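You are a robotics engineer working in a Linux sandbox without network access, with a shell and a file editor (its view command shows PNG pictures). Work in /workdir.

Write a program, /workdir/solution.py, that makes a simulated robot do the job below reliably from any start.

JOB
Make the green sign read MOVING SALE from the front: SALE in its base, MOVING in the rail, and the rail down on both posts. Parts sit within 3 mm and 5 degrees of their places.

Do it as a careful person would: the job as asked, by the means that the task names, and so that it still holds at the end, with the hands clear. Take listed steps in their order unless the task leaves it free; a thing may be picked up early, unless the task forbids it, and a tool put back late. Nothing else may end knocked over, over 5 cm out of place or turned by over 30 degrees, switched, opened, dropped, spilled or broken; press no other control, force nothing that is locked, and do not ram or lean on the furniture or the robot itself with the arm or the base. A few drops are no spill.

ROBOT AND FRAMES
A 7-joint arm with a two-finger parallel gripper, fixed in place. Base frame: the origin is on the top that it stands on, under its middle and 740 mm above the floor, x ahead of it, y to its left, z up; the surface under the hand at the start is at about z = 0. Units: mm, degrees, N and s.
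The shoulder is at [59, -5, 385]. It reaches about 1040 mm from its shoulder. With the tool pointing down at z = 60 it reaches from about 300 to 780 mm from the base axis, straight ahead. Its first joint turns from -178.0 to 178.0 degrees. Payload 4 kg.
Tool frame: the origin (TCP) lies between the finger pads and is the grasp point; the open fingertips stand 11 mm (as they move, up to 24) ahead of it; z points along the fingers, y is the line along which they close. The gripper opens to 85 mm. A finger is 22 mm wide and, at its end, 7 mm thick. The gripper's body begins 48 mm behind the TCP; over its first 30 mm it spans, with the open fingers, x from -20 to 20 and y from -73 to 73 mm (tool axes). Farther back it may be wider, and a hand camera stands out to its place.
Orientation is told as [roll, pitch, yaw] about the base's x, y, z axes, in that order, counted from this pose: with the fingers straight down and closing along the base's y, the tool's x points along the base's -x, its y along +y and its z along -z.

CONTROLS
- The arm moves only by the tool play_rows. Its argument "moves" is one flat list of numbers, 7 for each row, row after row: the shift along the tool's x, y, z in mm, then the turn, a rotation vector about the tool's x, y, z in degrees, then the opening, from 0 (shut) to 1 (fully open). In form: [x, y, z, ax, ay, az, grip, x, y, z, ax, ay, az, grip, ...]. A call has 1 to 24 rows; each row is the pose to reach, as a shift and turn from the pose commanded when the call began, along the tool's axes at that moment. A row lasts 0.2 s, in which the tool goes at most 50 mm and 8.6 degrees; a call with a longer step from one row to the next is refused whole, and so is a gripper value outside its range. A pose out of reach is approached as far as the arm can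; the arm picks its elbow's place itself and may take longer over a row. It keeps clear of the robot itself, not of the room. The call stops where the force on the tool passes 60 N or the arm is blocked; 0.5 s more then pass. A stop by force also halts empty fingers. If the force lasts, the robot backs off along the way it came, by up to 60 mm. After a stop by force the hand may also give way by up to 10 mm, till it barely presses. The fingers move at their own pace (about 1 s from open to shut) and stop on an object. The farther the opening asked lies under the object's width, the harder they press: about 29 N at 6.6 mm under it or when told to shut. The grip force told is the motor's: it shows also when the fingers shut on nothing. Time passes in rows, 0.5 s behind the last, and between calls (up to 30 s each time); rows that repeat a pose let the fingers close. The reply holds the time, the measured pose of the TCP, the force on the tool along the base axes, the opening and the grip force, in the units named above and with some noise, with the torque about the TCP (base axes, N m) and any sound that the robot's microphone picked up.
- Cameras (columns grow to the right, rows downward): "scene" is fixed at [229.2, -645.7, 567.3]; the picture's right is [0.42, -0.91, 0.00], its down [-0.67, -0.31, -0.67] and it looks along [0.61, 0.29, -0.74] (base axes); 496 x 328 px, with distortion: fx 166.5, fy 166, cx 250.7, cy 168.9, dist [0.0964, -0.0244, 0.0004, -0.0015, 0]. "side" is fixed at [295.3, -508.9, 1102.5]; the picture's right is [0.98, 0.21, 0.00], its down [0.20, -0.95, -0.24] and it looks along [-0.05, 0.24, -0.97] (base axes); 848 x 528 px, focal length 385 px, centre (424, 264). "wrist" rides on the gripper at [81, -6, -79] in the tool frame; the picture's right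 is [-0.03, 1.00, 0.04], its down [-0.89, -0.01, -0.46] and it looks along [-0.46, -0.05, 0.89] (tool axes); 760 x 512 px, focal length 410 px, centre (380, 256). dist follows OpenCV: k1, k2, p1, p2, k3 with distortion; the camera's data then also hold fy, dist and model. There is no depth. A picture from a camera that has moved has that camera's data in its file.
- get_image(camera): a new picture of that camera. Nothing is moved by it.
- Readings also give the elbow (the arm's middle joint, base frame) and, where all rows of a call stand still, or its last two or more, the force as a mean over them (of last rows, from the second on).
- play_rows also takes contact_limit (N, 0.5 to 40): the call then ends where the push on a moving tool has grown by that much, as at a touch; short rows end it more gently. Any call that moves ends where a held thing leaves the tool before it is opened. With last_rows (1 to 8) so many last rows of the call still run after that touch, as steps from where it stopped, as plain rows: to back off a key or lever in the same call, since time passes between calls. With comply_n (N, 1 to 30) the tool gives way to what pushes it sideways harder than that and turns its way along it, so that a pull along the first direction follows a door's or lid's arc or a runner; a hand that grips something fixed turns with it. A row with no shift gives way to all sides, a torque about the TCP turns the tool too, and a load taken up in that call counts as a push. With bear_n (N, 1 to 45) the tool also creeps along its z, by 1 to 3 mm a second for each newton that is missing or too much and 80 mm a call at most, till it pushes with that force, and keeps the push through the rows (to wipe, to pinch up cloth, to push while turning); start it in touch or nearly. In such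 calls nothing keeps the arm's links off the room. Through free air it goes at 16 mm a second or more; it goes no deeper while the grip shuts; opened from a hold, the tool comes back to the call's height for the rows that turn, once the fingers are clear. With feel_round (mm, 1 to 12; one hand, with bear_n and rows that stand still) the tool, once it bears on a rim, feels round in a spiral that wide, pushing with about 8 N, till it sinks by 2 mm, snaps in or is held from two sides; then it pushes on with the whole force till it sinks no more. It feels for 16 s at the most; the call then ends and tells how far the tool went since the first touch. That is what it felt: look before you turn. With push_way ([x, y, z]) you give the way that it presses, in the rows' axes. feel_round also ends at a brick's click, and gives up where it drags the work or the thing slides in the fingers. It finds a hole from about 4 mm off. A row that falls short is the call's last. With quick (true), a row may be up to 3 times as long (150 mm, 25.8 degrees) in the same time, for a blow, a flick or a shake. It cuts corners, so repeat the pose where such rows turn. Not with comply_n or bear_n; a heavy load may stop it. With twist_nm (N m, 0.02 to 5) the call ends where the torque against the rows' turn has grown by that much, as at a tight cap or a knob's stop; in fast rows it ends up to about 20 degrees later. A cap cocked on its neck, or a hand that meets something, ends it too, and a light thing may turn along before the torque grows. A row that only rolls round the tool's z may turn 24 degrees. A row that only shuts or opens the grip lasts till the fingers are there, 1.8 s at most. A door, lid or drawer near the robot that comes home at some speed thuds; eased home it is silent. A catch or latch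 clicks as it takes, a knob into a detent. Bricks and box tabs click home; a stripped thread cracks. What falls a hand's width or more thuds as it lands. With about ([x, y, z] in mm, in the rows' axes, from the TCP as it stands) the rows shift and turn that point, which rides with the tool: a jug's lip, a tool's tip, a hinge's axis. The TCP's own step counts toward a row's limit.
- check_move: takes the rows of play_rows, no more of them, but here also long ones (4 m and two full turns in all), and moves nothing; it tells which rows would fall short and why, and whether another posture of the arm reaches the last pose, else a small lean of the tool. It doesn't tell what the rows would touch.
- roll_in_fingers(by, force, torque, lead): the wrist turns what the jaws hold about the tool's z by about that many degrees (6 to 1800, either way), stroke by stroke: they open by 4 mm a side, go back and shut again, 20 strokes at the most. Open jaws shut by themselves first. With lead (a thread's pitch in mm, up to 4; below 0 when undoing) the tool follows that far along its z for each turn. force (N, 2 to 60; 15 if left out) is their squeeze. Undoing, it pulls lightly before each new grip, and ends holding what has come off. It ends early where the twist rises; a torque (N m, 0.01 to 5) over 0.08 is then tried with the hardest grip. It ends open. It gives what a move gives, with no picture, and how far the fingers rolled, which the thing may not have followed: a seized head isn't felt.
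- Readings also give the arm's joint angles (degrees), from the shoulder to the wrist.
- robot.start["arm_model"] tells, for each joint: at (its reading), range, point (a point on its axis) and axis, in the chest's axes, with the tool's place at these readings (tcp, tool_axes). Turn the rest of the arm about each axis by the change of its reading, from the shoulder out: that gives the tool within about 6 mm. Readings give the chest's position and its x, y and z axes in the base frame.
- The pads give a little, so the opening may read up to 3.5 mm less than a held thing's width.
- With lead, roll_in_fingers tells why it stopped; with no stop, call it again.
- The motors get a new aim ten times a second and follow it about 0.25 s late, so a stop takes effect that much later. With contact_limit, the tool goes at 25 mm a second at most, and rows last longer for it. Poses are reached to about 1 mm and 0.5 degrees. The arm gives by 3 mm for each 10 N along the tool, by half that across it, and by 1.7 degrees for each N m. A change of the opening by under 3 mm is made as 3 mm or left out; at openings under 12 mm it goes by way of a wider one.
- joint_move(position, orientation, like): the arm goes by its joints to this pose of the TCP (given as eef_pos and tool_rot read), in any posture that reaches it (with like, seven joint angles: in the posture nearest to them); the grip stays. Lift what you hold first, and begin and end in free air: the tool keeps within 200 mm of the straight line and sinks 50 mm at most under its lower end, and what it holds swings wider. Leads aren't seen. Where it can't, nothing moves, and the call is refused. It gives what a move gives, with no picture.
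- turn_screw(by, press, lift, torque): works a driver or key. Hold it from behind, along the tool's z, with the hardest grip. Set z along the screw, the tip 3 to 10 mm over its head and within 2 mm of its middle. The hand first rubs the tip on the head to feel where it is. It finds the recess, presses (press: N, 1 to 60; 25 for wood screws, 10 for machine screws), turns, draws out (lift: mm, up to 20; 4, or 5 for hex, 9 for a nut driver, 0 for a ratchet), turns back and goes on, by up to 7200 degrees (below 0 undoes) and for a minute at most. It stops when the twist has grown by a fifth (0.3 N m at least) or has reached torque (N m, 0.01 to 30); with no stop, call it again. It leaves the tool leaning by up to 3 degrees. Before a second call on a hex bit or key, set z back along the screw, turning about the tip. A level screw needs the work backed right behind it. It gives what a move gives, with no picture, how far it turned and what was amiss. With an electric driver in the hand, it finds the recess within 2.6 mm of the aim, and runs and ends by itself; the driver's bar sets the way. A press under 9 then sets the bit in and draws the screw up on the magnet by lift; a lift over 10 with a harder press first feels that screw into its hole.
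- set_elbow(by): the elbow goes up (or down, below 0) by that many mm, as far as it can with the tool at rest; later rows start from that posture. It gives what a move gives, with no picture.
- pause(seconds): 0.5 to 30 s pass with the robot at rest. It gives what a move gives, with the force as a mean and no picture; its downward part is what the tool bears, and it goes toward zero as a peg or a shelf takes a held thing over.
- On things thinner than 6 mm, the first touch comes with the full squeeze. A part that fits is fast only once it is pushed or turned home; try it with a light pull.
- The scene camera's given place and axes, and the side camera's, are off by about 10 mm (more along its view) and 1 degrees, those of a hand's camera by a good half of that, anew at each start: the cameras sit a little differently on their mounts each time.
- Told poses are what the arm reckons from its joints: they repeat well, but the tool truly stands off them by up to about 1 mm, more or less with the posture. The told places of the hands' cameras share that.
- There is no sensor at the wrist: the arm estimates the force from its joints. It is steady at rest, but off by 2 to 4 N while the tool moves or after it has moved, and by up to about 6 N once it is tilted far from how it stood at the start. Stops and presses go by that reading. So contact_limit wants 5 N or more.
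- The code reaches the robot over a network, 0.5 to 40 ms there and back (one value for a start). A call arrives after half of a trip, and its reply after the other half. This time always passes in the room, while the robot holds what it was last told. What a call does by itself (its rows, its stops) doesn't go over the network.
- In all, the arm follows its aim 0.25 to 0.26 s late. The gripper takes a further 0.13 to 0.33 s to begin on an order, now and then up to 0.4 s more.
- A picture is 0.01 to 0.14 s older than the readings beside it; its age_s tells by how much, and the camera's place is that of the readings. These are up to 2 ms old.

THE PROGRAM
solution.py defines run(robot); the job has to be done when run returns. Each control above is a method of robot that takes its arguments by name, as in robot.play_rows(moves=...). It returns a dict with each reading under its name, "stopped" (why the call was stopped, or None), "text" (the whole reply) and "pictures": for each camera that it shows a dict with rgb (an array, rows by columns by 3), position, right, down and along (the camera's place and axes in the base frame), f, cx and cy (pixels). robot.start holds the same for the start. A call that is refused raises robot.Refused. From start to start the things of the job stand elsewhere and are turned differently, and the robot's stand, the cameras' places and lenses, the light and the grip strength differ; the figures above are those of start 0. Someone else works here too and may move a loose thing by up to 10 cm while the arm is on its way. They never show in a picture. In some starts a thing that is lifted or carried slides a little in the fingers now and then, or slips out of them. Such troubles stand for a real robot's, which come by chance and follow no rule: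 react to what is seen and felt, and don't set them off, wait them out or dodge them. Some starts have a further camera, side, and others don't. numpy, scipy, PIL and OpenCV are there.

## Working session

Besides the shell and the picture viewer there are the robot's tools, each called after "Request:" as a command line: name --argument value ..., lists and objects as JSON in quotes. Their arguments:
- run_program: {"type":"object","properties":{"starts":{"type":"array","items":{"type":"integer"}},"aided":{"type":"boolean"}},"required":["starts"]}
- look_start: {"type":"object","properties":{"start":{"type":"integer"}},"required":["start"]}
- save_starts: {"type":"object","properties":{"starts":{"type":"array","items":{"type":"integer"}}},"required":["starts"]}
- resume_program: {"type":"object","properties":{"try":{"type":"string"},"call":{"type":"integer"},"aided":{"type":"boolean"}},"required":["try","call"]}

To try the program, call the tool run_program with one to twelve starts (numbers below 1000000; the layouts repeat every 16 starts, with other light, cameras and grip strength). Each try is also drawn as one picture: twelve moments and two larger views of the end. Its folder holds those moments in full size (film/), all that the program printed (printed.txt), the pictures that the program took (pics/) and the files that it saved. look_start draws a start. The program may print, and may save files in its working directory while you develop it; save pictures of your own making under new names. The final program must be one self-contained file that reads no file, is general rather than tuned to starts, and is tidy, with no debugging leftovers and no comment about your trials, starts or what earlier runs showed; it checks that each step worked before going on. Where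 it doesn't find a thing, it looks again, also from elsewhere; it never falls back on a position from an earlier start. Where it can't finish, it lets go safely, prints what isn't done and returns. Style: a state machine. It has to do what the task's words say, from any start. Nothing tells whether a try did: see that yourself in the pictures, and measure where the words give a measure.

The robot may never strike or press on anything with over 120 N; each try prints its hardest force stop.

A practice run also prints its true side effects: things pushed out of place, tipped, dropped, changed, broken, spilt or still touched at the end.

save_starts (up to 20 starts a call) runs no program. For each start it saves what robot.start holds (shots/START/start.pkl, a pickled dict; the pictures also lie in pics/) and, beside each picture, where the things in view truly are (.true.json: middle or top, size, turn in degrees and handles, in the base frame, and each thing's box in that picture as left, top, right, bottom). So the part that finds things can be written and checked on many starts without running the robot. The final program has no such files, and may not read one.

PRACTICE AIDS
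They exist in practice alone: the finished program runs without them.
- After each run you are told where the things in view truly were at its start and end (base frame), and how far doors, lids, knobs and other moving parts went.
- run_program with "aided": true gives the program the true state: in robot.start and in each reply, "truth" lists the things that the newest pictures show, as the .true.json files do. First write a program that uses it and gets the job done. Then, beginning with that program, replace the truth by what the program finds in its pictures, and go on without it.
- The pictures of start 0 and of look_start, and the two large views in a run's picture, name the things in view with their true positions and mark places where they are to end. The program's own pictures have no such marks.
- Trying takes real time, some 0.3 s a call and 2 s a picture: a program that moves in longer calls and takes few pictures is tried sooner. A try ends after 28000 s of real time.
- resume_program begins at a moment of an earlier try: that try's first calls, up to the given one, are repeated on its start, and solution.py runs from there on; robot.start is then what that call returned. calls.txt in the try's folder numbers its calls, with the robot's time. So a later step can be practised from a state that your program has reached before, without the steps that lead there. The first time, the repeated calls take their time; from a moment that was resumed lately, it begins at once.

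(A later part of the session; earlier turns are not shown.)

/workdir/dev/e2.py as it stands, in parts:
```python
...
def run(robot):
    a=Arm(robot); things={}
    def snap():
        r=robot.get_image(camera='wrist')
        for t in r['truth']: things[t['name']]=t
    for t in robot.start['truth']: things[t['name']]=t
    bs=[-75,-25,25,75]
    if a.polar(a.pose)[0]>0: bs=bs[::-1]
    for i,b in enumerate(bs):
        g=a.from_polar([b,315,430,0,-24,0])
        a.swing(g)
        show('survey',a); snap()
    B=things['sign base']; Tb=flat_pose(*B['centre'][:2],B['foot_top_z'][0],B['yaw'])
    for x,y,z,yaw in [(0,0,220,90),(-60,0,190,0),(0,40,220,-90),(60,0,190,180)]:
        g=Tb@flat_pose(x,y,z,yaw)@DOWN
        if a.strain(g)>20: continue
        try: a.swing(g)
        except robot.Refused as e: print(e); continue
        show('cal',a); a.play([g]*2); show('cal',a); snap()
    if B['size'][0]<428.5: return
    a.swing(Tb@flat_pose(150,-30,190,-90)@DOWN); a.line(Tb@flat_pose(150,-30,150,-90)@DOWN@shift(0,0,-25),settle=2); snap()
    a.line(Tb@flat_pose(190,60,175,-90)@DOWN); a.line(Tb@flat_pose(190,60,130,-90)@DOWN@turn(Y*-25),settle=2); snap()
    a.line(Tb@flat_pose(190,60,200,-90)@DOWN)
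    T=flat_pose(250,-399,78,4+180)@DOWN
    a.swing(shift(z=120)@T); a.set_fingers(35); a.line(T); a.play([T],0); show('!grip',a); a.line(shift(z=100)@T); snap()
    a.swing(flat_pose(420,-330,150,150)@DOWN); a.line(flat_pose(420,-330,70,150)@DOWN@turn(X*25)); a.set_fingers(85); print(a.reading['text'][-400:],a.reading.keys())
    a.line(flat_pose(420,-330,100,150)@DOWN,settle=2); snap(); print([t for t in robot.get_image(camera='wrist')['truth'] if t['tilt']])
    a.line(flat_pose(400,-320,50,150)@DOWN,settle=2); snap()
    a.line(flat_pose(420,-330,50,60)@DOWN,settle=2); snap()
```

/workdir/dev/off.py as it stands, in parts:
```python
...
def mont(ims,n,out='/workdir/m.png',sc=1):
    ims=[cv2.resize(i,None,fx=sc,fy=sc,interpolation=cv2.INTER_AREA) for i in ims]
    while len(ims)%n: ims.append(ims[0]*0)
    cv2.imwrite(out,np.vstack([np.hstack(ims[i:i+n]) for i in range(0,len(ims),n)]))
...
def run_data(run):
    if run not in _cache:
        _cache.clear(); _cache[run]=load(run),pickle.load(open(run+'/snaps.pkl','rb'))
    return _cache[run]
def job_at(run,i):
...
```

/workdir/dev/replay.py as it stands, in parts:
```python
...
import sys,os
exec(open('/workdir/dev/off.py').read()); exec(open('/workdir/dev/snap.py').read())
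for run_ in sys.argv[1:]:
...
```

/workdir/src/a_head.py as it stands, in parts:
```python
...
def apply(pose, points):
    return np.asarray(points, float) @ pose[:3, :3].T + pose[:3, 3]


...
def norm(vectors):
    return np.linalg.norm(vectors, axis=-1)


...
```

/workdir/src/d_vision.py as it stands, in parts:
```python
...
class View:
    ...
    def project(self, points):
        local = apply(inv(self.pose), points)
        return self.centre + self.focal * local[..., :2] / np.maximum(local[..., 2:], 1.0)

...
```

Request:
run_program --starts '[16,17,18,19,21,23,24,25,26,27,28,29]' --aided true

```text
start 16: the program ran to its end; ended at 516 s after 288 calls; force stops 0; side effects: none; picture: runs/015_start16/film.png
truly, at the start (base frame, mm): sign rail middle [200.0, -349.0, 11.0], turned -87.0 degrees; letter tile middle [472.0, -620.0, 46.0], turned -89.0 degrees; letter tile middle [442.0, 70.0, 46.0], turned 134.0 degrees; letter tile middle [308.0, 41.0, 46.0], turned 87.0 degrees; letter tile middle [298.0, -687.0, 46.0], turned 67.0 degrees; letter tile middle [487.0, 23.0, 46.0], turned 134.0 degrees; letter tile middle [304.0, -24.0, 46.0], turned 87.0 degrees; letter tile middle [323.0, -627.0, 46.0], turned -116.0 degrees; letter tile middle [476.0, -685.0, 46.0], turned 93.0 degrees; letter tile middle [469.0, -554.0, 46.0], turned 97.0 degrees; letter tile middle [397.0, 117.0, 46.0], turned 134.0 degrees; tile rack middle [442.0, 70.0, 11.0], turned -46.0 degrees; tile rack middle [306.0, 9.0, 11.0], turned -93.0 degrees
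truly, at the end (base frame, mm): sign rail middle [200.0, -350.0, 11.0], turned -87.0 degrees; letter tile middle [352.0, -228.0, 54.0], turned -93.0 degrees; letter tile middle [349.0, -284.0, 54.0], turned -92.0 degrees; letter tile middle [433.0, -4.0, 18.0], turned -59.0 degrees; letter tile middle [345.0, -394.0, 54.0], turned -93.0 degrees; letter tile middle [373.0, 15.0, 25.0], turned 121.0 degrees; letter tile middle [195.0, -267.0, 46.0], turned -87.0 degrees; letter tile middle [198.0, -323.0, 46.0], turned -88.0 degrees; letter tile middle [387.0, -768.0, 6.0], turned 171.0 degrees; letter tile middle [339.0, -581.0, 21.0], turned -45.0 degrees; letter tile middle [472.0, -255.0, 6.0], turned -173.0 degrees; tile rack middle [442.0, 70.0, 11.0], turned -46.0 degrees; tile rack middle [306.0, 9.0, 11.0], turned -93.0 degrees; sign base middle [348.0, -312.0, 69.0], turned -92.0 degrees
real 537 s cpu 18 s

start 17: the program ran to its end; ended at 591 s after 309 calls; force stops 0; side effects: none; picture: runs/015_start17/film.png
truly, at the start (base frame, mm): sign rail middle [295.0, 36.0, 4.0], turned -148.0 degrees; letter tile middle [212.0, -403.0, 39.0], turned 53.0 degrees; letter tile middle [711.0, -13.0, 39.0], turned 38.0 degrees; letter tile middle [598.0, 249.0, 39.0], turned 64.0 degrees; letter tile middle [40.0, -240.0, 39.0], turned 42.0 degrees; letter tile middle [660.0, -53.0, 39.0], turned 38.0 degrees; letter tile middle [569.0, 190.0, 39.0], turned 64.0 degrees; letter tile middle [88.0, -196.0, 39.0], turned -137.0 degrees; letter tile middle [172.0, -455.0, 39.0], turned -128.0 degrees; letter tile middle [251.0, -351.0, 39.0], turned 52.0 degrees; letter tile middle [762.0, 28.0, 39.0], turned 38.0 degrees; sign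 base middle [405.0, -84.0, 61.0], turned -141.0 degrees; tile rack middle [212.0, -403.0, 4.0], turned -127.0 degrees
truly, at the end (base frame, mm): 
real 591 s cpu 18 s

start 18: the program ran to its end; ended at 541 s after 298 calls; force stops 0; side effects: none; picture: runs/015_start18/film.png
truly, at the start (base frame, mm): sign rail middle [344.0, 116.0, 2.0], turned -141.0 degrees; letter tile middle [310.0, -321.0, 35.0], turned 41.0 degrees; letter tile middle [733.0, 105.0, 35.0], turned 38.0 degrees; letter tile middle [561.0, 374.0, 35.0], turned 26.0 degrees; letter tile middle [233.0, -241.0, 35.0], turned 41.0 degrees; letter tile middle [684.0, 67.0, 35.0], turned 38.0 degrees; letter tile middle [505.0, 347.0, 35.0], turned 26.0 degrees; letter tile middle [279.0, -200.0, 35.0], turned 41.0 degrees; letter tile middle [260.0, -358.0, 35.0], turned 38.0 degrees; letter tile middle [359.0, -285.0, 35.0], turned 36.0 degrees; letter tile middle [781.0, 143.0, 35.0], turned 38.0 degrees; sign base middle [473.0, 31.0, 56.0], turned -130.0 degrees; tile rack middle [533.0, 360.0, 2.0], turned -154.0 degrees; tile rack middle [733.0, 105.0, 2.0], turned -142.0 degrees
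truly, at the end (base frame, mm): sign rail middle [345.0, 116.0, 2.0], turned -141.0 degrees; letter tile middle [517.0, -165.0, 15.0], turned 121.0 degrees; letter tile middle [491.0, 51.0, 43.0], turned -130.0 degrees; letter tile middle [456.0, 11.0, 43.0], turned -130.0 degrees; letter tile middle [394.0, -249.0, 8.0], turned -145.0 degrees; letter tile middle [438.0, 129.0, 8.0], turned 18.0 degrees; letter tile middle [381.0, 362.0, -3.0], turned 149.0 degrees; letter tile middle [365.0, 132.0, 35.0], turned -140.0 degrees; letter tile middle [419.0, 64.0, 16.0], turned -110.0 degrees; letter tile middle [458.0, -268.0, -3.0], turned 15.0 degrees; letter tile middle [634.0, -17.0, -3.0], turned -127.0 degrees; sign base middle [473.0, 31.0, 56.0], turned -130.0 degrees; tile rack middle [733.0, 105.0, 2.0], turned -142.0 degrees; tile rack middle [533.0, 360.0, 2.0], turned -154.0 degrees; tile rack middle [256.0, -221.0, 2.0], turned -139.0 degrees
real 549 s cpu 17 s

start 19: the program ran to its end; ended at 574 s after 300 calls; force stops 0; side effects: none; picture: runs/015_start19/film.png
truly, at the start (base frame, mm): sign rail middle [298.0, 8.0, 9.0], turned -141.0 degrees; letter tile middle [197.0, -362.0, 44.0], turned 9.0 degrees; letter tile middle [651.0, -9.0, 44.0], turned 43.0 degrees; letter tile middle [622.0, 198.0, 44.0], turned 38.0 degrees; letter tile middle [61.0, -248.0, 44.0], turned 1.0 degrees; letter tile middle [605.0, -52.0, 44.0], turned 43.0 degrees; letter tile middle [572.0, 159.0, 44.0], turned 41.0 degrees; letter tile middle [124.0, -247.0, 44.0], turned 1.0 degrees; letter tile middle [135.0, -372.0, 44.0], turned 9.0 degrees; letter tile middle [259.0, -352.0, 44.0], turned 5.0 degrees; letter tile middle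 [697.0, 33.0, 44.0], turned 43.0 degrees; tile rack middle [651.0, -9.0, 9.0], turned -137.0 degrees; sign base middle [363.0, -100.0, 65.0], turned -132.0 degrees; tile rack middle [597.0, 179.0, 9.0], turned -142.0 degrees
truly, at the end (base frame, mm): sign rail middle [298.0, 9.0, 9.0], turned -141.0 degrees; letter tile middle [416.0, -41.0, 51.0], turned -132.0 degrees; letter tile middle [381.0, -80.0, 51.0], turned -132.0 degrees; letter tile middle [345.0, -120.0, 51.0], turned -132.0 degrees; letter tile middle [310.0, -159.0, 51.0], turned -132.0 degrees; letter tile middle [546.0, -15.0, 33.0], turned -42.0 degrees; letter tile middle [497.0, 139.0, 5.0], turned 23.0 degrees; letter tile middle [320.0, 25.0, 44.0], turned -141.0 degrees; letter tile middle [353.0, 0.0, 18.0], turned 125.0 degrees; letter tile middle [320.0, -40.0, 23.0], turned 67.0 degrees; letter tile middle [647.0, -234.0, 5.0], turned -158.0 degrees; tile rack middle [652.0, -10.0, 9.0], turned -137.0 degrees; sign base middle [363.0, -100.0, 65.0], turned -132.0 degrees; tile rack middle [598.0, 179.0, 9.0], turned -143.0 degrees
real 604 s cpu 17 s

start 21: the program ran to its end; ended at 510 s after 276 calls; force stops 0; side effects: none; picture: runs/015_start21/film.png
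truly, at the start (base frame, mm): sign rail middle [380.0, 240.0, 8.0], turned 60.0 degrees; letter tile middle [313.0, -268.0, 43.0], turned 71.0 degrees; letter tile middle [731.0, 278.0, 43.0], turned 86.0 degrees; letter tile middle [630.0, 387.0, 43.0], turned 90.0 degrees; letter tile middle [221.0, -188.0, 43.0], turned 48.0 degrees; letter tile middle [726.0, 213.0, 43.0], turned 86.0 degrees; letter tile middle [629.0, 322.0, 43.0], turned 90.0 degrees; letter tile middle [264.0, -140.0, 43.0], turned -136.0 degrees; letter tile middle [292.0, -329.0, 43.0], turned 71.0 degrees; letter tile middle [335.0, -206.0, 43.0], turned -109.0 degrees; letter tile middle [735.0, 343.0, 43.0], turned 86.0 degrees; tile rack middle [630.0, 355.0, 8.0], turned -90.0 degrees; sign base middle [461.0, 37.0, 65.0], turned -129.0 degrees; tile rack middle [731.0, 278.0, 8.0], turned -94.0 degrees
truly, at the end (base frame, mm): sign rail middle [381.0, 240.0, 8.0], turned 60.0 degrees; letter tile middle [514.0, 102.0, 51.0], turned -129.0 degrees; letter tile middle [479.0, 59.0, 51.0], turned -129.0 degrees; letter tile middle [444.0, 16.0, 51.0], turned -129.0 degrees; letter tile middle [409.0, -27.0, 51.0], turned -129.0 degrees; letter tile middle [638.0, 369.0, 55.0], turned -76.0 degrees; letter tile middle [619.0, 323.0, 44.0], turned 90.0 degrees; letter tile middle [268.0, -192.0, 20.0], turned -161.0 degrees; letter tile middle [456.0, 187.0, 21.0], turned -152.0 degrees; letter tile middle [340.0, 168.0, 43.0], turned -120.0 degrees; letter tile middle [529.0, 319.0, 3.0], turned 144.0 degrees; sign base middle [461.0, 37.0, 65.0], turned -129.0 degrees; tile rack middle [630.0, 355.0, 8.0], turned -90.0 degrees; tile rack middle [731.0, 278.0, 8.0], turned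 -94.0 degrees
FETCH_TILE: the arm did not arrive (stopped in row 5: the force on the tool changed by as much as was asked; the commanded pose now lies on the row's line, as far along as the tool got)
real 527 s cpu 16 s

start 23: the program ran to its end; ended at 554 s after 299 calls; force stops 0; side effects: none; picture: runs/015_start23/film.png
truly, at the start (base frame, mm): sign rail middle [324.0, 163.0, 9.0], turned -136.0 degrees; letter tile middle [429.0, -189.0, 45.0], turned 57.0 degrees; letter tile middle [708.0, 300.0, 45.0], turned 43.0 degrees; letter tile middle [557.0, 419.0, 45.0], turned 78.0 degrees; letter tile middle [232.0, -208.0, 45.0], turned 56.0 degrees; letter tile middle [660.0, 255.0, 45.0], turned 43.0 degrees; letter tile middle [544.0, 354.0, 45.0], turned 78.0 degrees; letter tile middle [269.0, -154.0, 45.0], turned 53.0 degrees; letter tile middle [393.0, -244.0, 45.0], turned 57.0 degrees; letter tile middle [464.0, -133.0, 45.0], turned 57.0 degrees; letter tile middle [755.0, 346.0, 45.0], turned 43.0 degrees; tile rack middle [551.0, 386.0, 9.0], turned -102.0 degrees
truly, at the end (base frame, mm): sign rail middle [323.0, 163.0, 9.0], turned -136.0 degrees; letter tile middle [494.0, 140.0, 53.0], turned -129.0 degrees; letter tile middle [458.0, 97.0, 53.0], turned -129.0 degrees; letter tile middle [424.0, 53.0, 53.0], turned -129.0 degrees; letter tile middle [389.0, 10.0, 53.0], turned -129.0 degrees; letter tile middle [595.0, 287.0, 4.0], turned -173.0 degrees; letter tile middle [503.0, 321.0, 35.0], turned 99.0 degrees; letter tile middle [437.0, -196.0, 26.0], turned 70.0 degrees; letter tile middle [472.0, -249.0, 4.0], turned 58.0 degrees; letter tile middle [418.0, -107.0, 16.0], turned -5.0 degrees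; letter tile middle [436.0, 207.0, 16.0], turned -173.0 degrees; sign base middle [441.0, 75.0, 67.0], turned -129.0 degrees; tile rack middle [551.0, 386.0, 9.0], turned -102.0 degrees; tile rack middle [708.0, 300.0, 9.0], turned -136.0 degrees; tile rack middle [429.0, -189.0, 9.0], turned -123.0 degrees
real 567 s cpu 18 s

start 24: the program ran to its end; ended at 490 s after 273 calls; force stops 0; side effects: none; picture: runs/015_start24/film.png
truly, at the start (base frame, mm): sign rail middle [383.0, 175.0, 8.0], turned -130.0 degrees; letter tile middle [400.0, -203.0, 42.0], turned 65.0 degrees; letter tile middle [704.0, 292.0, 42.0], turned 34.0 degrees; letter tile middle [642.0, 413.0, 42.0], turned 35.0 degrees; letter tile middle [209.0, -190.0, 42.0], turned 48.0 degrees; letter tile middle [652.0, 256.0, 42.0], turned 34.0 degrees; letter tile middle [590.0, 377.0, 42.0], turned 35.0 degrees; letter tile middle [252.0, -142.0, 42.0], turned 45.0 degrees; letter tile middle [373.0, -261.0, 42.0], turned 67.0 degrees; letter tile middle [427.0, -146.0, 42.0], turned 69.0 degrees; letter tile middle [757.0, 328.0, 42.0], turned 34.0 degrees; sign base middle [453.0, 67.0, 64.0], turned -134.0 degrees; tile rack middle [400.0, -203.0, 8.0], turned -115.0 degrees; tile rack middle [230.0, -166.0, 8.0], turned -132.0 degrees
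truly, at the end (base frame, mm): sign rail middle [382.0, 175.0, 8.0], turned -130.0 degrees; letter tile middle [509.0, 125.0, 50.0], turned -134.0 degrees; letter tile middle [472.0, 86.0, 50.0], turned -134.0 degrees; letter tile middle [434.0, 47.0, 50.0], turned -134.0 degrees; letter tile middle [288.0, -209.0, 3.0], turned -131.0 degrees; letter tile middle [694.0, 169.0, 3.0], turned -10.0 degrees; letter tile middle [522.0, 255.0, 3.0], turned -52.0 degrees; letter tile middle [225.0, -62.0, 3.0], turned -22.0 degrees; letter tile middle [243.0, -75.0, 14.0], turned 113.0 degrees; letter tile middle [436.0, -150.0, 43.0], turned 65.0 degrees; letter tile middle [444.0, 227.0, 24.0], turned 42.0 degrees; sign base middle [453.0, 67.0, 64.0], turned -134.0 degrees; tile rack middle [400.0, -203.0, 8.0], turned -115.0 degrees; tile rack middle [704.0, 292.0, 8.0], turned -146.0 degrees; tile rack middle [616.0, 395.0, 8.0], turned -145.0 degrees; tile rack middle [230.0, -166.0, 8.0], turned -132.0 degrees
FETCH_TILE: the arm did not arrive (stopped in row 5: the force on the tool changed by as much as was asked; the commanded pose now lies on the row's line, as far along as the tool got)
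real 489 s cpu 17 s

start 25: the program ran to its end; ended at 560 s after 291 calls; force stops 0; side effects: none; picture: runs/015_start25/film.png
truly, at the start (base frame, mm): sign rail middle [306.0, 99.0, 7.0], turned 52.0 degrees; letter tile middle [114.0, -426.0, 41.0], turned 47.0 degrees; letter tile middle [599.0, 84.0, 41.0], turned 53.0 degrees; letter tile middle [577.0, 205.0, 41.0], turned 50.0 degrees; letter tile middle [-3.0, -258.0, 41.0], turned 47.0 degrees; letter tile middle [561.0, 34.0, 41.0], turned 53.0 degrees; letter tile middle [537.0, 157.0, 41.0], turned 50.0 degrees; letter tile middle [40.0, -212.0, 41.0], turned 47.0 degrees; letter tile middle [71.0, -473.0, 41.0], turned 47.0 degrees; letter tile middle [157.0, -380.0, 41.0], turned 47.0 degrees; letter tile middle [638.0, 134.0, 41.0], turned 49.0 degrees; sign base middle [332.0, -111.0, 63.0], turned -133.0 degrees; tile rack middle [114.0, -426.0, 7.0], turned -133.0 degrees
truly, at the end (base frame, mm): sign rail middle [307.0, 100.0, 7.0], turned 52.0 degrees; letter tile middle [387.0, -52.0, 49.0], turned -133.0 degrees; letter tile middle [351.0, -92.0, 49.0], turned -133.0 degrees; letter tile middle [314.0, -131.0, 49.0], turned -133.0 degrees; letter tile middle [278.0, -170.0, 49.0], turned -133.0 degrees; letter tile middle [482.0, 168.0, 13.0], turned 133.0 degrees; letter tile middle [356.0, 164.0, 41.0], turned -128.0 degrees; letter tile middle [171.0, -94.0, 12.0], turned 10.0 degrees; letter tile middle [423.0, 134.0, 2.0], turned -125.0 degrees; letter tile middle [258.0, 37.0, 41.0], turned -128.0 degrees; letter tile middle [314.0, 32.0, 13.0], turned 73.0 degrees; sign base middle [332.0, -111.0, 63.0], turned -133.0 degrees; tile rack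 middle [557.0, 181.0, 7.0], turned -130.0 degrees; tile rack middle [599.0, 84.0, 7.0], turned -127.0 degrees
real 588 s cpu 18 s

start 26: the program ran to its end; ended at 559 s after 308 calls; force stops 0; side effects: none; picture: runs/015_start26/film.png
truly, at the start (base frame, mm): sign rail middle [337.0, -131.0, 4.0], turned -31.0 degrees; letter tile middle [819.0, -109.0, 38.0], turned 131.0 degrees; letter tile middle [291.0, 382.0, 38.0], turned 135.0 degrees; letter tile middle [166.0, 214.0, 38.0], turned 143.0 degrees; letter tile middle [634.0, -301.0, 38.0], turned 122.0 degrees; letter tile middle [336.0, 338.0, 38.0], turned 135.0 degrees; letter tile middle [216.0, 176.0, 38.0], turned 147.0 degrees; letter tile middle [600.0, -248.0, 38.0], turned 122.0 degrees; letter tile middle [860.0, -156.0, 38.0], turned -52.0 degrees; letter tile middle [777.0, -62.0, 38.0], turned 133.0 degrees; letter tile middle [247.0, 426.0, 38.0], turned -44.0 degrees; sign base middle [474.0, 30.0, 59.0], turned -38.0 degrees; tile rack middle [617.0, -275.0, 4.0], turned -58.0 degrees; tile rack middle [819.0, -109.0, 4.0], turned -49.0 degrees
truly, at the end (base frame, mm): sign rail middle [338.0, -132.0, 4.0], turned -31.0 degrees; letter tile middle [348.0, 76.0, 27.0], turned -129.0 degrees; letter tile middle [453.0, 47.0, 45.0], turned -38.0 degrees; letter tile middle [421.0, 66.0, 55.0], turned -121.0 degrees; letter tile middle [681.0, -142.0, -1.0], turned 112.0 degrees; letter tile middle [368.0, -61.0, -1.0], turned -138.0 degrees; letter tile middle [285.0, 39.0, -1.0], turned -151.0 degrees; letter tile middle [450.0, -71.0, -1.0], turned -83.0 degrees; letter tile middle [760.0, -173.0, 28.0], turned -48.0 degrees; letter tile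 middle [407.0, -174.0, 38.0], turned -32.0 degrees; letter tile middle [409.0, -113.0, 5.0], turned -123.0 degrees; tile rack middle [617.0, -275.0, 4.0], turned -58.0 degrees; sign base middle [474.0, 30.0, 59.0], turned -38.0 degrees; tile rack middle [819.0, -109.0, 4.0], turned -49.0 degrees
SEAT_TILE: the part does not go in
real 595 s cpu 20 s

start 27: the program ran to its end; ended at 528 s after 296 calls; force stops 0; side effects: none; picture: runs/015_start27/film.png
truly, at the start (base frame, mm): sign rail middle [89.0, 339.0, 9.0], turned -91.0 degrees; letter tile middle [434.0, -66.0, 45.0], turned 75.0 degrees; letter tile middle [475.0, 604.0, 45.0], turned 77.0 degrees; letter tile middle [264.0, 709.0, 45.0], turned 120.0 degrees; letter tile middle [322.0, -53.0, 45.0], turned 83.0 degrees; letter tile middle [460.0, 540.0, 45.0], turned 77.0 degrees; letter tile middle [292.0, 650.0, 45.0], turned 116.0 degrees; letter tile middle [331.0, 13.0, 45.0], turned -101.0 degrees; letter tile middle [417.0, -129.0, 45.0], turned 75.0 degrees; letter tile middle [452.0, -3.0, 45.0], turned 75.0 degrees; letter tile middle [490.0, 668.0, 45.0], turned 77.0 degrees; sign base middle [313.0, 302.0, 68.0], turned -91.0 degrees; tile rack middle [475.0, 604.0, 9.0], turned -103.0 degrees
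truly, at the end (base frame, mm): sign rail middle [89.0, 339.0, 9.0], turned -91.0 degrees; letter tile middle [314.0, 386.0, 53.0], turned -91.0 degrees; letter tile middle [314.0, 330.0, 53.0], turned -91.0 degrees; letter tile middle [312.0, 275.0, 53.0], turned -91.0 degrees; letter tile middle [312.0, 219.0, 53.0], turned -91.0 degrees; letter tile middle [253.0, 544.0, 4.0], turned 132.0 degrees; letter tile middle [139.0, 497.0, 35.0], turned -154.0 degrees; letter tile middle [147.0, 177.0, 23.0], turned 29.0 degrees; letter tile middle [368.0, 80.0, 23.0], turned -67.0 degrees; letter tile middle [200.0, 270.0, 4.0], turned 82.0 degrees; letter tile middle [250.0, 526.0, 47.0], turned 15.0 degrees; sign base middle [313.0, 302.0, 68.0], turned -91.0 degrees; tile rack middle [475.0, 604.0, 9.0], turned -103.0 degrees; tile rack middle [278.0, 679.0, 9.0], turned -64.0 degrees
real 550 s cpu 18 s

start 28: the program ran to its end; ended at 535 s after 286 calls; force stops 0; side effects: none; picture: runs/015_start28/film.png
truly, at the start (base frame, mm): sign rail middle [376.0, -98.0, 3.0], turned -48.0 degrees; letter tile middle [807.0, -212.0, 37.0], turned 130.0 degrees; letter tile middle [339.0, 303.0, 37.0], turned 131.0 degrees; letter tile middle [196.0, 258.0, 37.0], turned 146.0 degrees; letter tile middle [695.0, -303.0, 37.0], turned 160.0 degrees; letter tile middle [380.0, 256.0, 37.0], turned 131.0 degrees; letter tile middle [247.0, 224.0, 37.0], turned 146.0 degrees; letter tile middle [637.0, -282.0, 37.0], turned 160.0 degrees; letter tile middle [847.0, -259.0, 37.0], turned 130.0 degrees; letter tile middle [767.0, -165.0, 37.0], turned 130.0 degrees; letter tile middle [299.0, 349.0, 37.0], turned 131.0 degrees; tile rack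 middle [666.0, -292.0, 3.0], turned -20.0 degrees; sign base middle [485.0, 9.0, 58.0], turned -42.0 degrees
truly, at the end (base frame, mm): sign rail middle [376.0, -98.0, 3.0], turned -48.0 degrees; letter tile middle [722.0, 141.0, -2.0], turned 135.0 degrees; letter tile middle [466.0, 26.0, 44.0], turned -42.0 degrees; letter tile middle [440.0, 185.0, -2.0], turned 148.0 degrees; letter tile middle [544.0, -43.0, 44.0], turned -42.0 degrees; letter tile middle [368.0, 236.0, 19.0], turned -104.0 degrees; letter tile middle [300.0, 156.0, 25.0], turned 142.0 degrees; letter tile middle [359.0, -79.0, 37.0], turned -48.0 degrees; letter tile middle [640.0, -162.0, 16.0], turned 29.0 degrees; letter tile middle [760.0, -165.0, 48.0], turned 128.0 degrees; letter tile middle [495.0, 163.0, -2.0], turned -37.0 degrees; sign base middle [485.0, 9.0, 58.0], turned -42.0 degrees; tile rack middle [666.0, -292.0, 3.0], turned -20.0 degrees; tile rack middle [339.0, 303.0, 3.0], turned -49.0 degrees; tile rack middle [807.0, -212.0, 3.0], turned -50.0 degrees; tile rack middle [221.0, 241.0, 3.0], turned -34.0 degrees
real 534 s cpu 16 s

start 29: the program ran to its end; ended at 571 s after 305 calls; force stops 0; side effects: none; picture: runs/015_start29/film.png
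truly, at the start (base frame, mm): sign rail middle [184.0, 200.0, 7.0], turned -92.0 degrees; letter tile middle [393.0, -108.0, 43.0], turned 84.0 degrees; letter tile middle [464.0, 572.0, 43.0], turned 102.0 degrees; letter tile middle [218.0, 638.0, 43.0], turned 72.0 degrees; letter tile middle [262.0, -123.0, 43.0], turned 68.0 degrees; letter tile middle [478.0, 508.0, 43.0], turned 102.0 degrees; letter tile middle [197.0, 576.0, 43.0], turned 72.0 degrees; letter tile middle [289.0, -64.0, 43.0], turned 65.0 degrees; letter tile middle [386.0, -173.0, 43.0], turned 84.0 degrees; letter tile middle [401.0, -43.0, 43.0], turned 84.0 degrees; letter tile middle [450.0, 636.0, 43.0], turned -81.0 degrees; tile rack middle [393.0, -108.0, 7.0], turned -96.0 degrees; tile rack middle [275.0, -93.0, 7.0], turned -115.0 degrees; sign base middle [317.0, 254.0, 65.0], turned -93.0 degrees
truly, at the end (base frame, mm): sign rail middle [184.0, 200.0, 7.0], turned -93.0 degrees; letter tile middle [322.0, 337.0, 50.0], turned -93.0 degrees; letter tile middle [318.0, 281.0, 50.0], turned -93.0 degrees; letter tile middle [316.0, 226.0, 50.0], turned -93.0 degrees; letter tile middle [312.0, 171.0, 50.0], turned -93.0 degrees; letter tile middle [346.0, 538.0, 2.0], turned 12.0 degrees; letter tile middle [135.0, 323.0, 2.0], turned -91.0 degrees; letter tile middle [142.0, 156.0, 16.0], turned -114.0 degrees; letter tile middle [368.0, 18.0, 2.0], turned 123.0 degrees; letter tile middle [204.0, -26.0, 13.0], turned -50.0 degrees; letter tile middle [534.0, 353.0, 2.0], turned -83.0 degrees; sign base middle [317.0, 254.0, 65.0], turned -93.0 degrees; tile rack middle [464.0, 572.0, 7.0], turned -78.0 degrees
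real 574 s cpu 17 s
```

```bash
cd /workdir && cat > dev/mkdrops.py <<'E'
"""collect the drop cases into dev/drops/*.pkl"""
exec(open('dev/off.py').read())
os.makedirs('dev/drops',exist_ok=True)
n=len(glob.glob('dev/drops/*.pkl')); ims=[]
for run in sys.argv[1:]:
    L,S=run_data(run); lines=[l.split() for l in open(run+'/notes.txt')]
    starts=[int(l[0]) for l in lines if l[1]=='DROP']; ends=[int(l[0]) for l in lines if l[1]=='VIEWS']; letters=[l[2] for l in lines if l[1]=='DROP']
    old=[]
    for a,b,letter in zip(starts,ends,letters):
        K=[i for i in S if a<i<=b]
        if not K: print(run,a,'no views'); continue
        j,_=job_at(run,K[0]); spot=np.array(L[a][2]['eef_pos'])
        known=[apply(t.pose,[0,0,25*j.scale]) for t in j.tiles if t.holder]
        T={tuple(t['centre']):t for i in K for t in L[i][2]['truth'] if t['name']=='letter tile'}
        new=[t for c,t in T.items() if all(norm(c-k)>8 for k in known+[np.array(o['centre']) for o in old])]
        if not new: print(run,a,'not seen',spot); continue
        t=min(new,key=lambda t:norm((t['centre']-spot)[:2]))
        near=min([norm(np.array(o['centre'])-t['centre']) for o in old+[x for x in new if x is not t]]+[999])
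        print(n,run[-7:],letter,len(K),'views; off',(t['centre']-spot)[:2].round(),'h',round(t['centre'][2]-j.table),'tilt',t['tilt'],'foot/top',(np.array(t['foot_top_z'])-j.table).round(),'new',len(new),'near',round(near),'r',round(norm((t['centre']-j.arm.shoulder)[:2])))
        pickle.dump(dict(run=run,K=K,spot=spot,truth=t,old=old+[x for x in new if x is not t],letter=letter),open(f'dev/drops/{n:03}.pkl','wb'))
        V=[job_at(run,i)[1] for i in K]; v=min(V,key=lambda v:norm(v.project(np.array(t['centre']))-v.centre)); c=v.project(np.array(t['centre']))
        im=cv2.getRectSubPix(np.clip(v.image[:,:,::-1],0,255).astype(np.uint8),(190,190),tuple(map(float,c))); cv2.putText(im,str(n),(3,15),0,.5,(255,0,0),2); ims.append(im)
        old+=new; n+=1
mont(ims,9)
E
python3 dev/mkdrops.py runs/015_*
```

```text
0 start16 L 4 views; off [78. 55.] h 33 tilt 64 foot/top [-5. 72.] new 1 near 999 r 384
1 start16 M 4 views; off [ 68. 113.] h 18 tilt 72 foot/top [-1. 37.] new 2 near 23 r 373
2 start16 I 4 views; off [ -24. -148.] h 6 tilt 90 foot/top [ 0. 12.] new 1 near 753 r 835
3 start16 N 4 views; off [ 14. -76.] h 21 tilt 68 foot/top [-2. 44.] new 1 near 194 r 645
4 start16 G 4 views; off [  40. -164.] h 6 tilt 90 foot/top [ 0. 12.] new 1 near 240 r 485
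5 start17 A 4 views; off [-4. 25.] h 6 tilt 90 foot/top [ 0. 12.] new 1 near 999 r 552
6 start17 E 4 views; off [ -10. -166.] h 6 tilt 90 foot/top [ 0. 12.] new 1 near 601 r 394
runs/015_start17 164 not seen [429.  104.9 234.9]
runs/015_start17 191 not seen [444.3 121.6 235. ]
runs/015_start17 217 not seen [ 302.5 -171.1  234.1]
runs/015_start17 268 not seen [273.1 -69.  234. ]
runs/015_start17 296 not seen [701.1   5.6 235.1]
7 start18 S 4 views; off [ 29. -63.] h 22 tilt 90 foot/top [-1. 45.] new 1 near 999 r 486
8 start18 E 4 views; off [ 51. -96.] h 22 tilt 90 foot/top [-1. 45.] new 1 near 132 r 416
9 start18 M 4 views; off [  3. -72.] h 15 tilt 109 foot/top [-1. 32.] new 1 near 305 r 399
10 start18 O 4 views; off [-74. 115.] h 4 tilt 90 foot/top [-1. 10.] new 1 near 240 r 484
11 start18 I 4 views; off [ 79. -12.] h 23 tilt 61 foot/top [-4. 49.] new 1 near 68 r 365
12 start18 N 4 views; off [  40. -192.] h 15 tilt 90 foot/top [-1. 32.] new 2 near 19 r 417
13 start18 G 4 views; off [ 169. -122.] h 4 tilt 90 foot/top [-1. 10.] new 1 near 190 r 574
14 start19 M 4 views; off [ 71. -68.] h 35 tilt 108 foot/top [ 1. 69.] new 1 near 999 r 486
15 start19 O 4 views; off [111.  68.] h 7 tilt 90 foot/top [ 1. 12.] new 1 near 164 r 459
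16 start19 I 4 views; off [68. -5.] h 23 tilt 71 foot/top [-3. 50.] new 1 near 197 r 290
17 start19 N 4 views; off [76.  5.] h 25 tilt 56 foot/top [-0. 50.] new 2 near 38 r 263
18 start19 G 4 views; off [ 110. -176.] h 7 tilt 90 foot/top [ 1. 12.] new 1 near 243 r 632
19 start21 M 4 views; off [-64.  76.] h 48 tilt 20 foot/top [11. 84.] new 2 near 51 r 646
20 start21 V 4 views; off [ -39. -129.] h 24 tilt 111 foot/top [ 1. 48.] new 1 near 624 r 283
21 start21 I 4 views; off [ 84. -19.] h 25 tilt 90 foot/top [ 1. 50.] new 1 near 214 r 438
22 start21 G 4 views; off [57. 81.] h 7 tilt 90 foot/top [ 1. 13.] new 1 near 99 r 567
23 start23 M 4 views; off [91. 23.] h 7 tilt 90 foot/top [ 1. 13.] new 1 near 999 r 607
24 start23 O 4 views; off [32. 28.] h 38 tilt 0 foot/top [ 1. 75.] new 1 near 103 r 547
25 start23 V 4 views; off [ 104. -143.] h 48 tilt 90 foot/top [23. 73.] new 1 near 486 r 421
26 start23 I 4 views; off [ 58. -46.] h 23 tilt 118 foot/top [ 1. 46.] new 1 near 57 r 453
27 start23 N 4 views; off [ -6. -52.] h 19 tilt 80 foot/top [-1. 39.] new 3 near 77 r 374
28 start23 G 4 views; off [55. 37.] h 19 tilt 75 foot/top [-1. 39.] new 1 near 134 r 429
29 start24 E 4 views; off [-11. -84.] h 7 tilt 90 foot/top [ 1. 13.] new 1 near 999 r 309
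30 start24 M 4 views; off [ 69. -91.] h 7 tilt 90 foot/top [ 1. 13.] new 1 near 555 r 656
31 start24 O 4 views; off [-12. -69.] h 7 tilt 90 foot/top [ 1. 13.] new 1 near 192 r 528
32 start24 V 4 views; off [-41.  15.] h 17 tilt 90 foot/top [ 1. 33.] new 1 near 145 r 191
33 start24 I 4 views; off [ 36. -43.] h 47 tilt 20 foot/top [11. 82.] new 2 near 165 r 406
34 start24 G 4 views; off [-9. 62.] h 28 tilt 90 foot/top [22. 34.] new 1 near 85 r 446
35 start25 M 4 views; off [10. -9.] h 35 tilt 0 foot/top [-1. 70.] new 1 near 999 r 439
36 start25 V 4 views; off [-6. 83.] h 15 tilt 78 foot/top [-3. 33.] new 1 near 384 r 146
37 start25 I 4 views; off [120.  71.] h 5 tilt 90 foot/top [-1. 11.] new 2 near 61 r 387
38 start25 G 4 views; off [ 12. -17.] h 16 tilt 73 foot/top [-2. 35.] new 1 near 150 r 256
39 start26 L 4 views; off [-15.  23.] h 62 tilt 35 foot/top [ 19. 104.] new 2 near 79 r 367
40 start26 E 4 views; off [86. 16.] h 6 tilt 90 foot/top [ 0. 11.] new 1 near 338 r 637
41 start26 M 4 views; off [128.  -4.] h 6 tilt 90 foot/top [ 0. 11.] new 1 near 143 r 316
42 start26 O 4 views; off [ 15. -93.] h 6 tilt 90 foot/top [ 0. 11.] new 1 near 78 r 228
43 start26 V 4 views; off [31. 98.] h 6 tilt 90 foot/top [ 0. 11.] new 1 near 81 r 396
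44 start26 I 4 views; off [46. -3.] h 35 tilt 0 foot/top [ 0. 71.] new 1 near 90 r 721
45 start26 G 4 views; off [-67.  34.] h 12 tilt 81 foot/top [-1. 24.] new 1 near 58 r 367
46 start27 M 4 views; off [ 9. 17.] h 6 tilt 90 foot/top [ 0. 12.] new 1 near 999 r 577
47 start27 O 4 views; off [12. 20.] h 37 tilt 0 foot/top [ 0. 74.] new 1 near 127 r 503
48 start27 V 4 views; off [  30. -120.] h 25 tilt 90 foot/top [ 0. 50.] new 1 near 311 r 241
49 start27 I 4 views; off [  2. -20.] h 25 tilt 90 foot/top [ 0. 49.] new 1 near 198 r 318
50 start27 N 4 views; off [-66.  44.] h 6 tilt 90 foot/top [ 0. 12.] new 2 near 79 r 304
51 start27 G 4 views; off [-13.  19.] h 49 tilt 0 foot/top [12. 86.] new 1 near 47 r 559
52 start28 S 4 views; off [196. 130.] h 5 tilt 90 foot/top [ 0. 11.] new 1 near 999 r 677
53 start28 L 4 views; off [-76. 162.] h 20 tilt 116 foot/top [ 0. 41.] new 1 near 308 r 397
54 start28 M 4 views; off [85. 87.] h 5 tilt 90 foot/top [ 0. 11.] new 2 near 30 r 423
55 start28 O 4 views; off [31.  3.] h 32 tilt 55 foot/top [-7. 71.] new 1 near 105 r 286
56 start28 I 4 views; off [79. 37.] h 23 tilt 90 foot/top [ 0. 47.] new 1 near 314 r 602
57 start28 N 4 views; off [21.  0.] h 55 tilt 0 foot/top [20. 90.] new 1 near 124 r 719
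58 start28 G 4 views; off [ 13. 106.] h 5 tilt 90 foot/top [ 0. 11.] new 1 near 59 r 465
59 start29 M 4 views; off [-35.  82.] h 6 tilt 90 foot/top [ 0. 12.] new 1 near 999 r 609
60 start29 O 4 views; off [-59.   4.] h 6 tilt 90 foot/top [ 0. 12.] new 1 near 301 r 332
61 start29 V 4 views; off [-78. -14.] h 20 tilt 108 foot/top [ 0. 40.] new 1 near 168 r 177
62 start29 I 4 views; off [-11.  31.] h 6 tilt 90 foot/top [ 0. 12.] new 1 near 264 r 308
63 start29 N 4 views; off [ -50. -183.] h 17 tilt 90 foot/top [ 0. 34.] new 1 near 170 r 146
64 start29 G 4 views; off [53. 17.] h 6 tilt 90 foot/top [ 0. 12.] new 1 near 264 r 591
```

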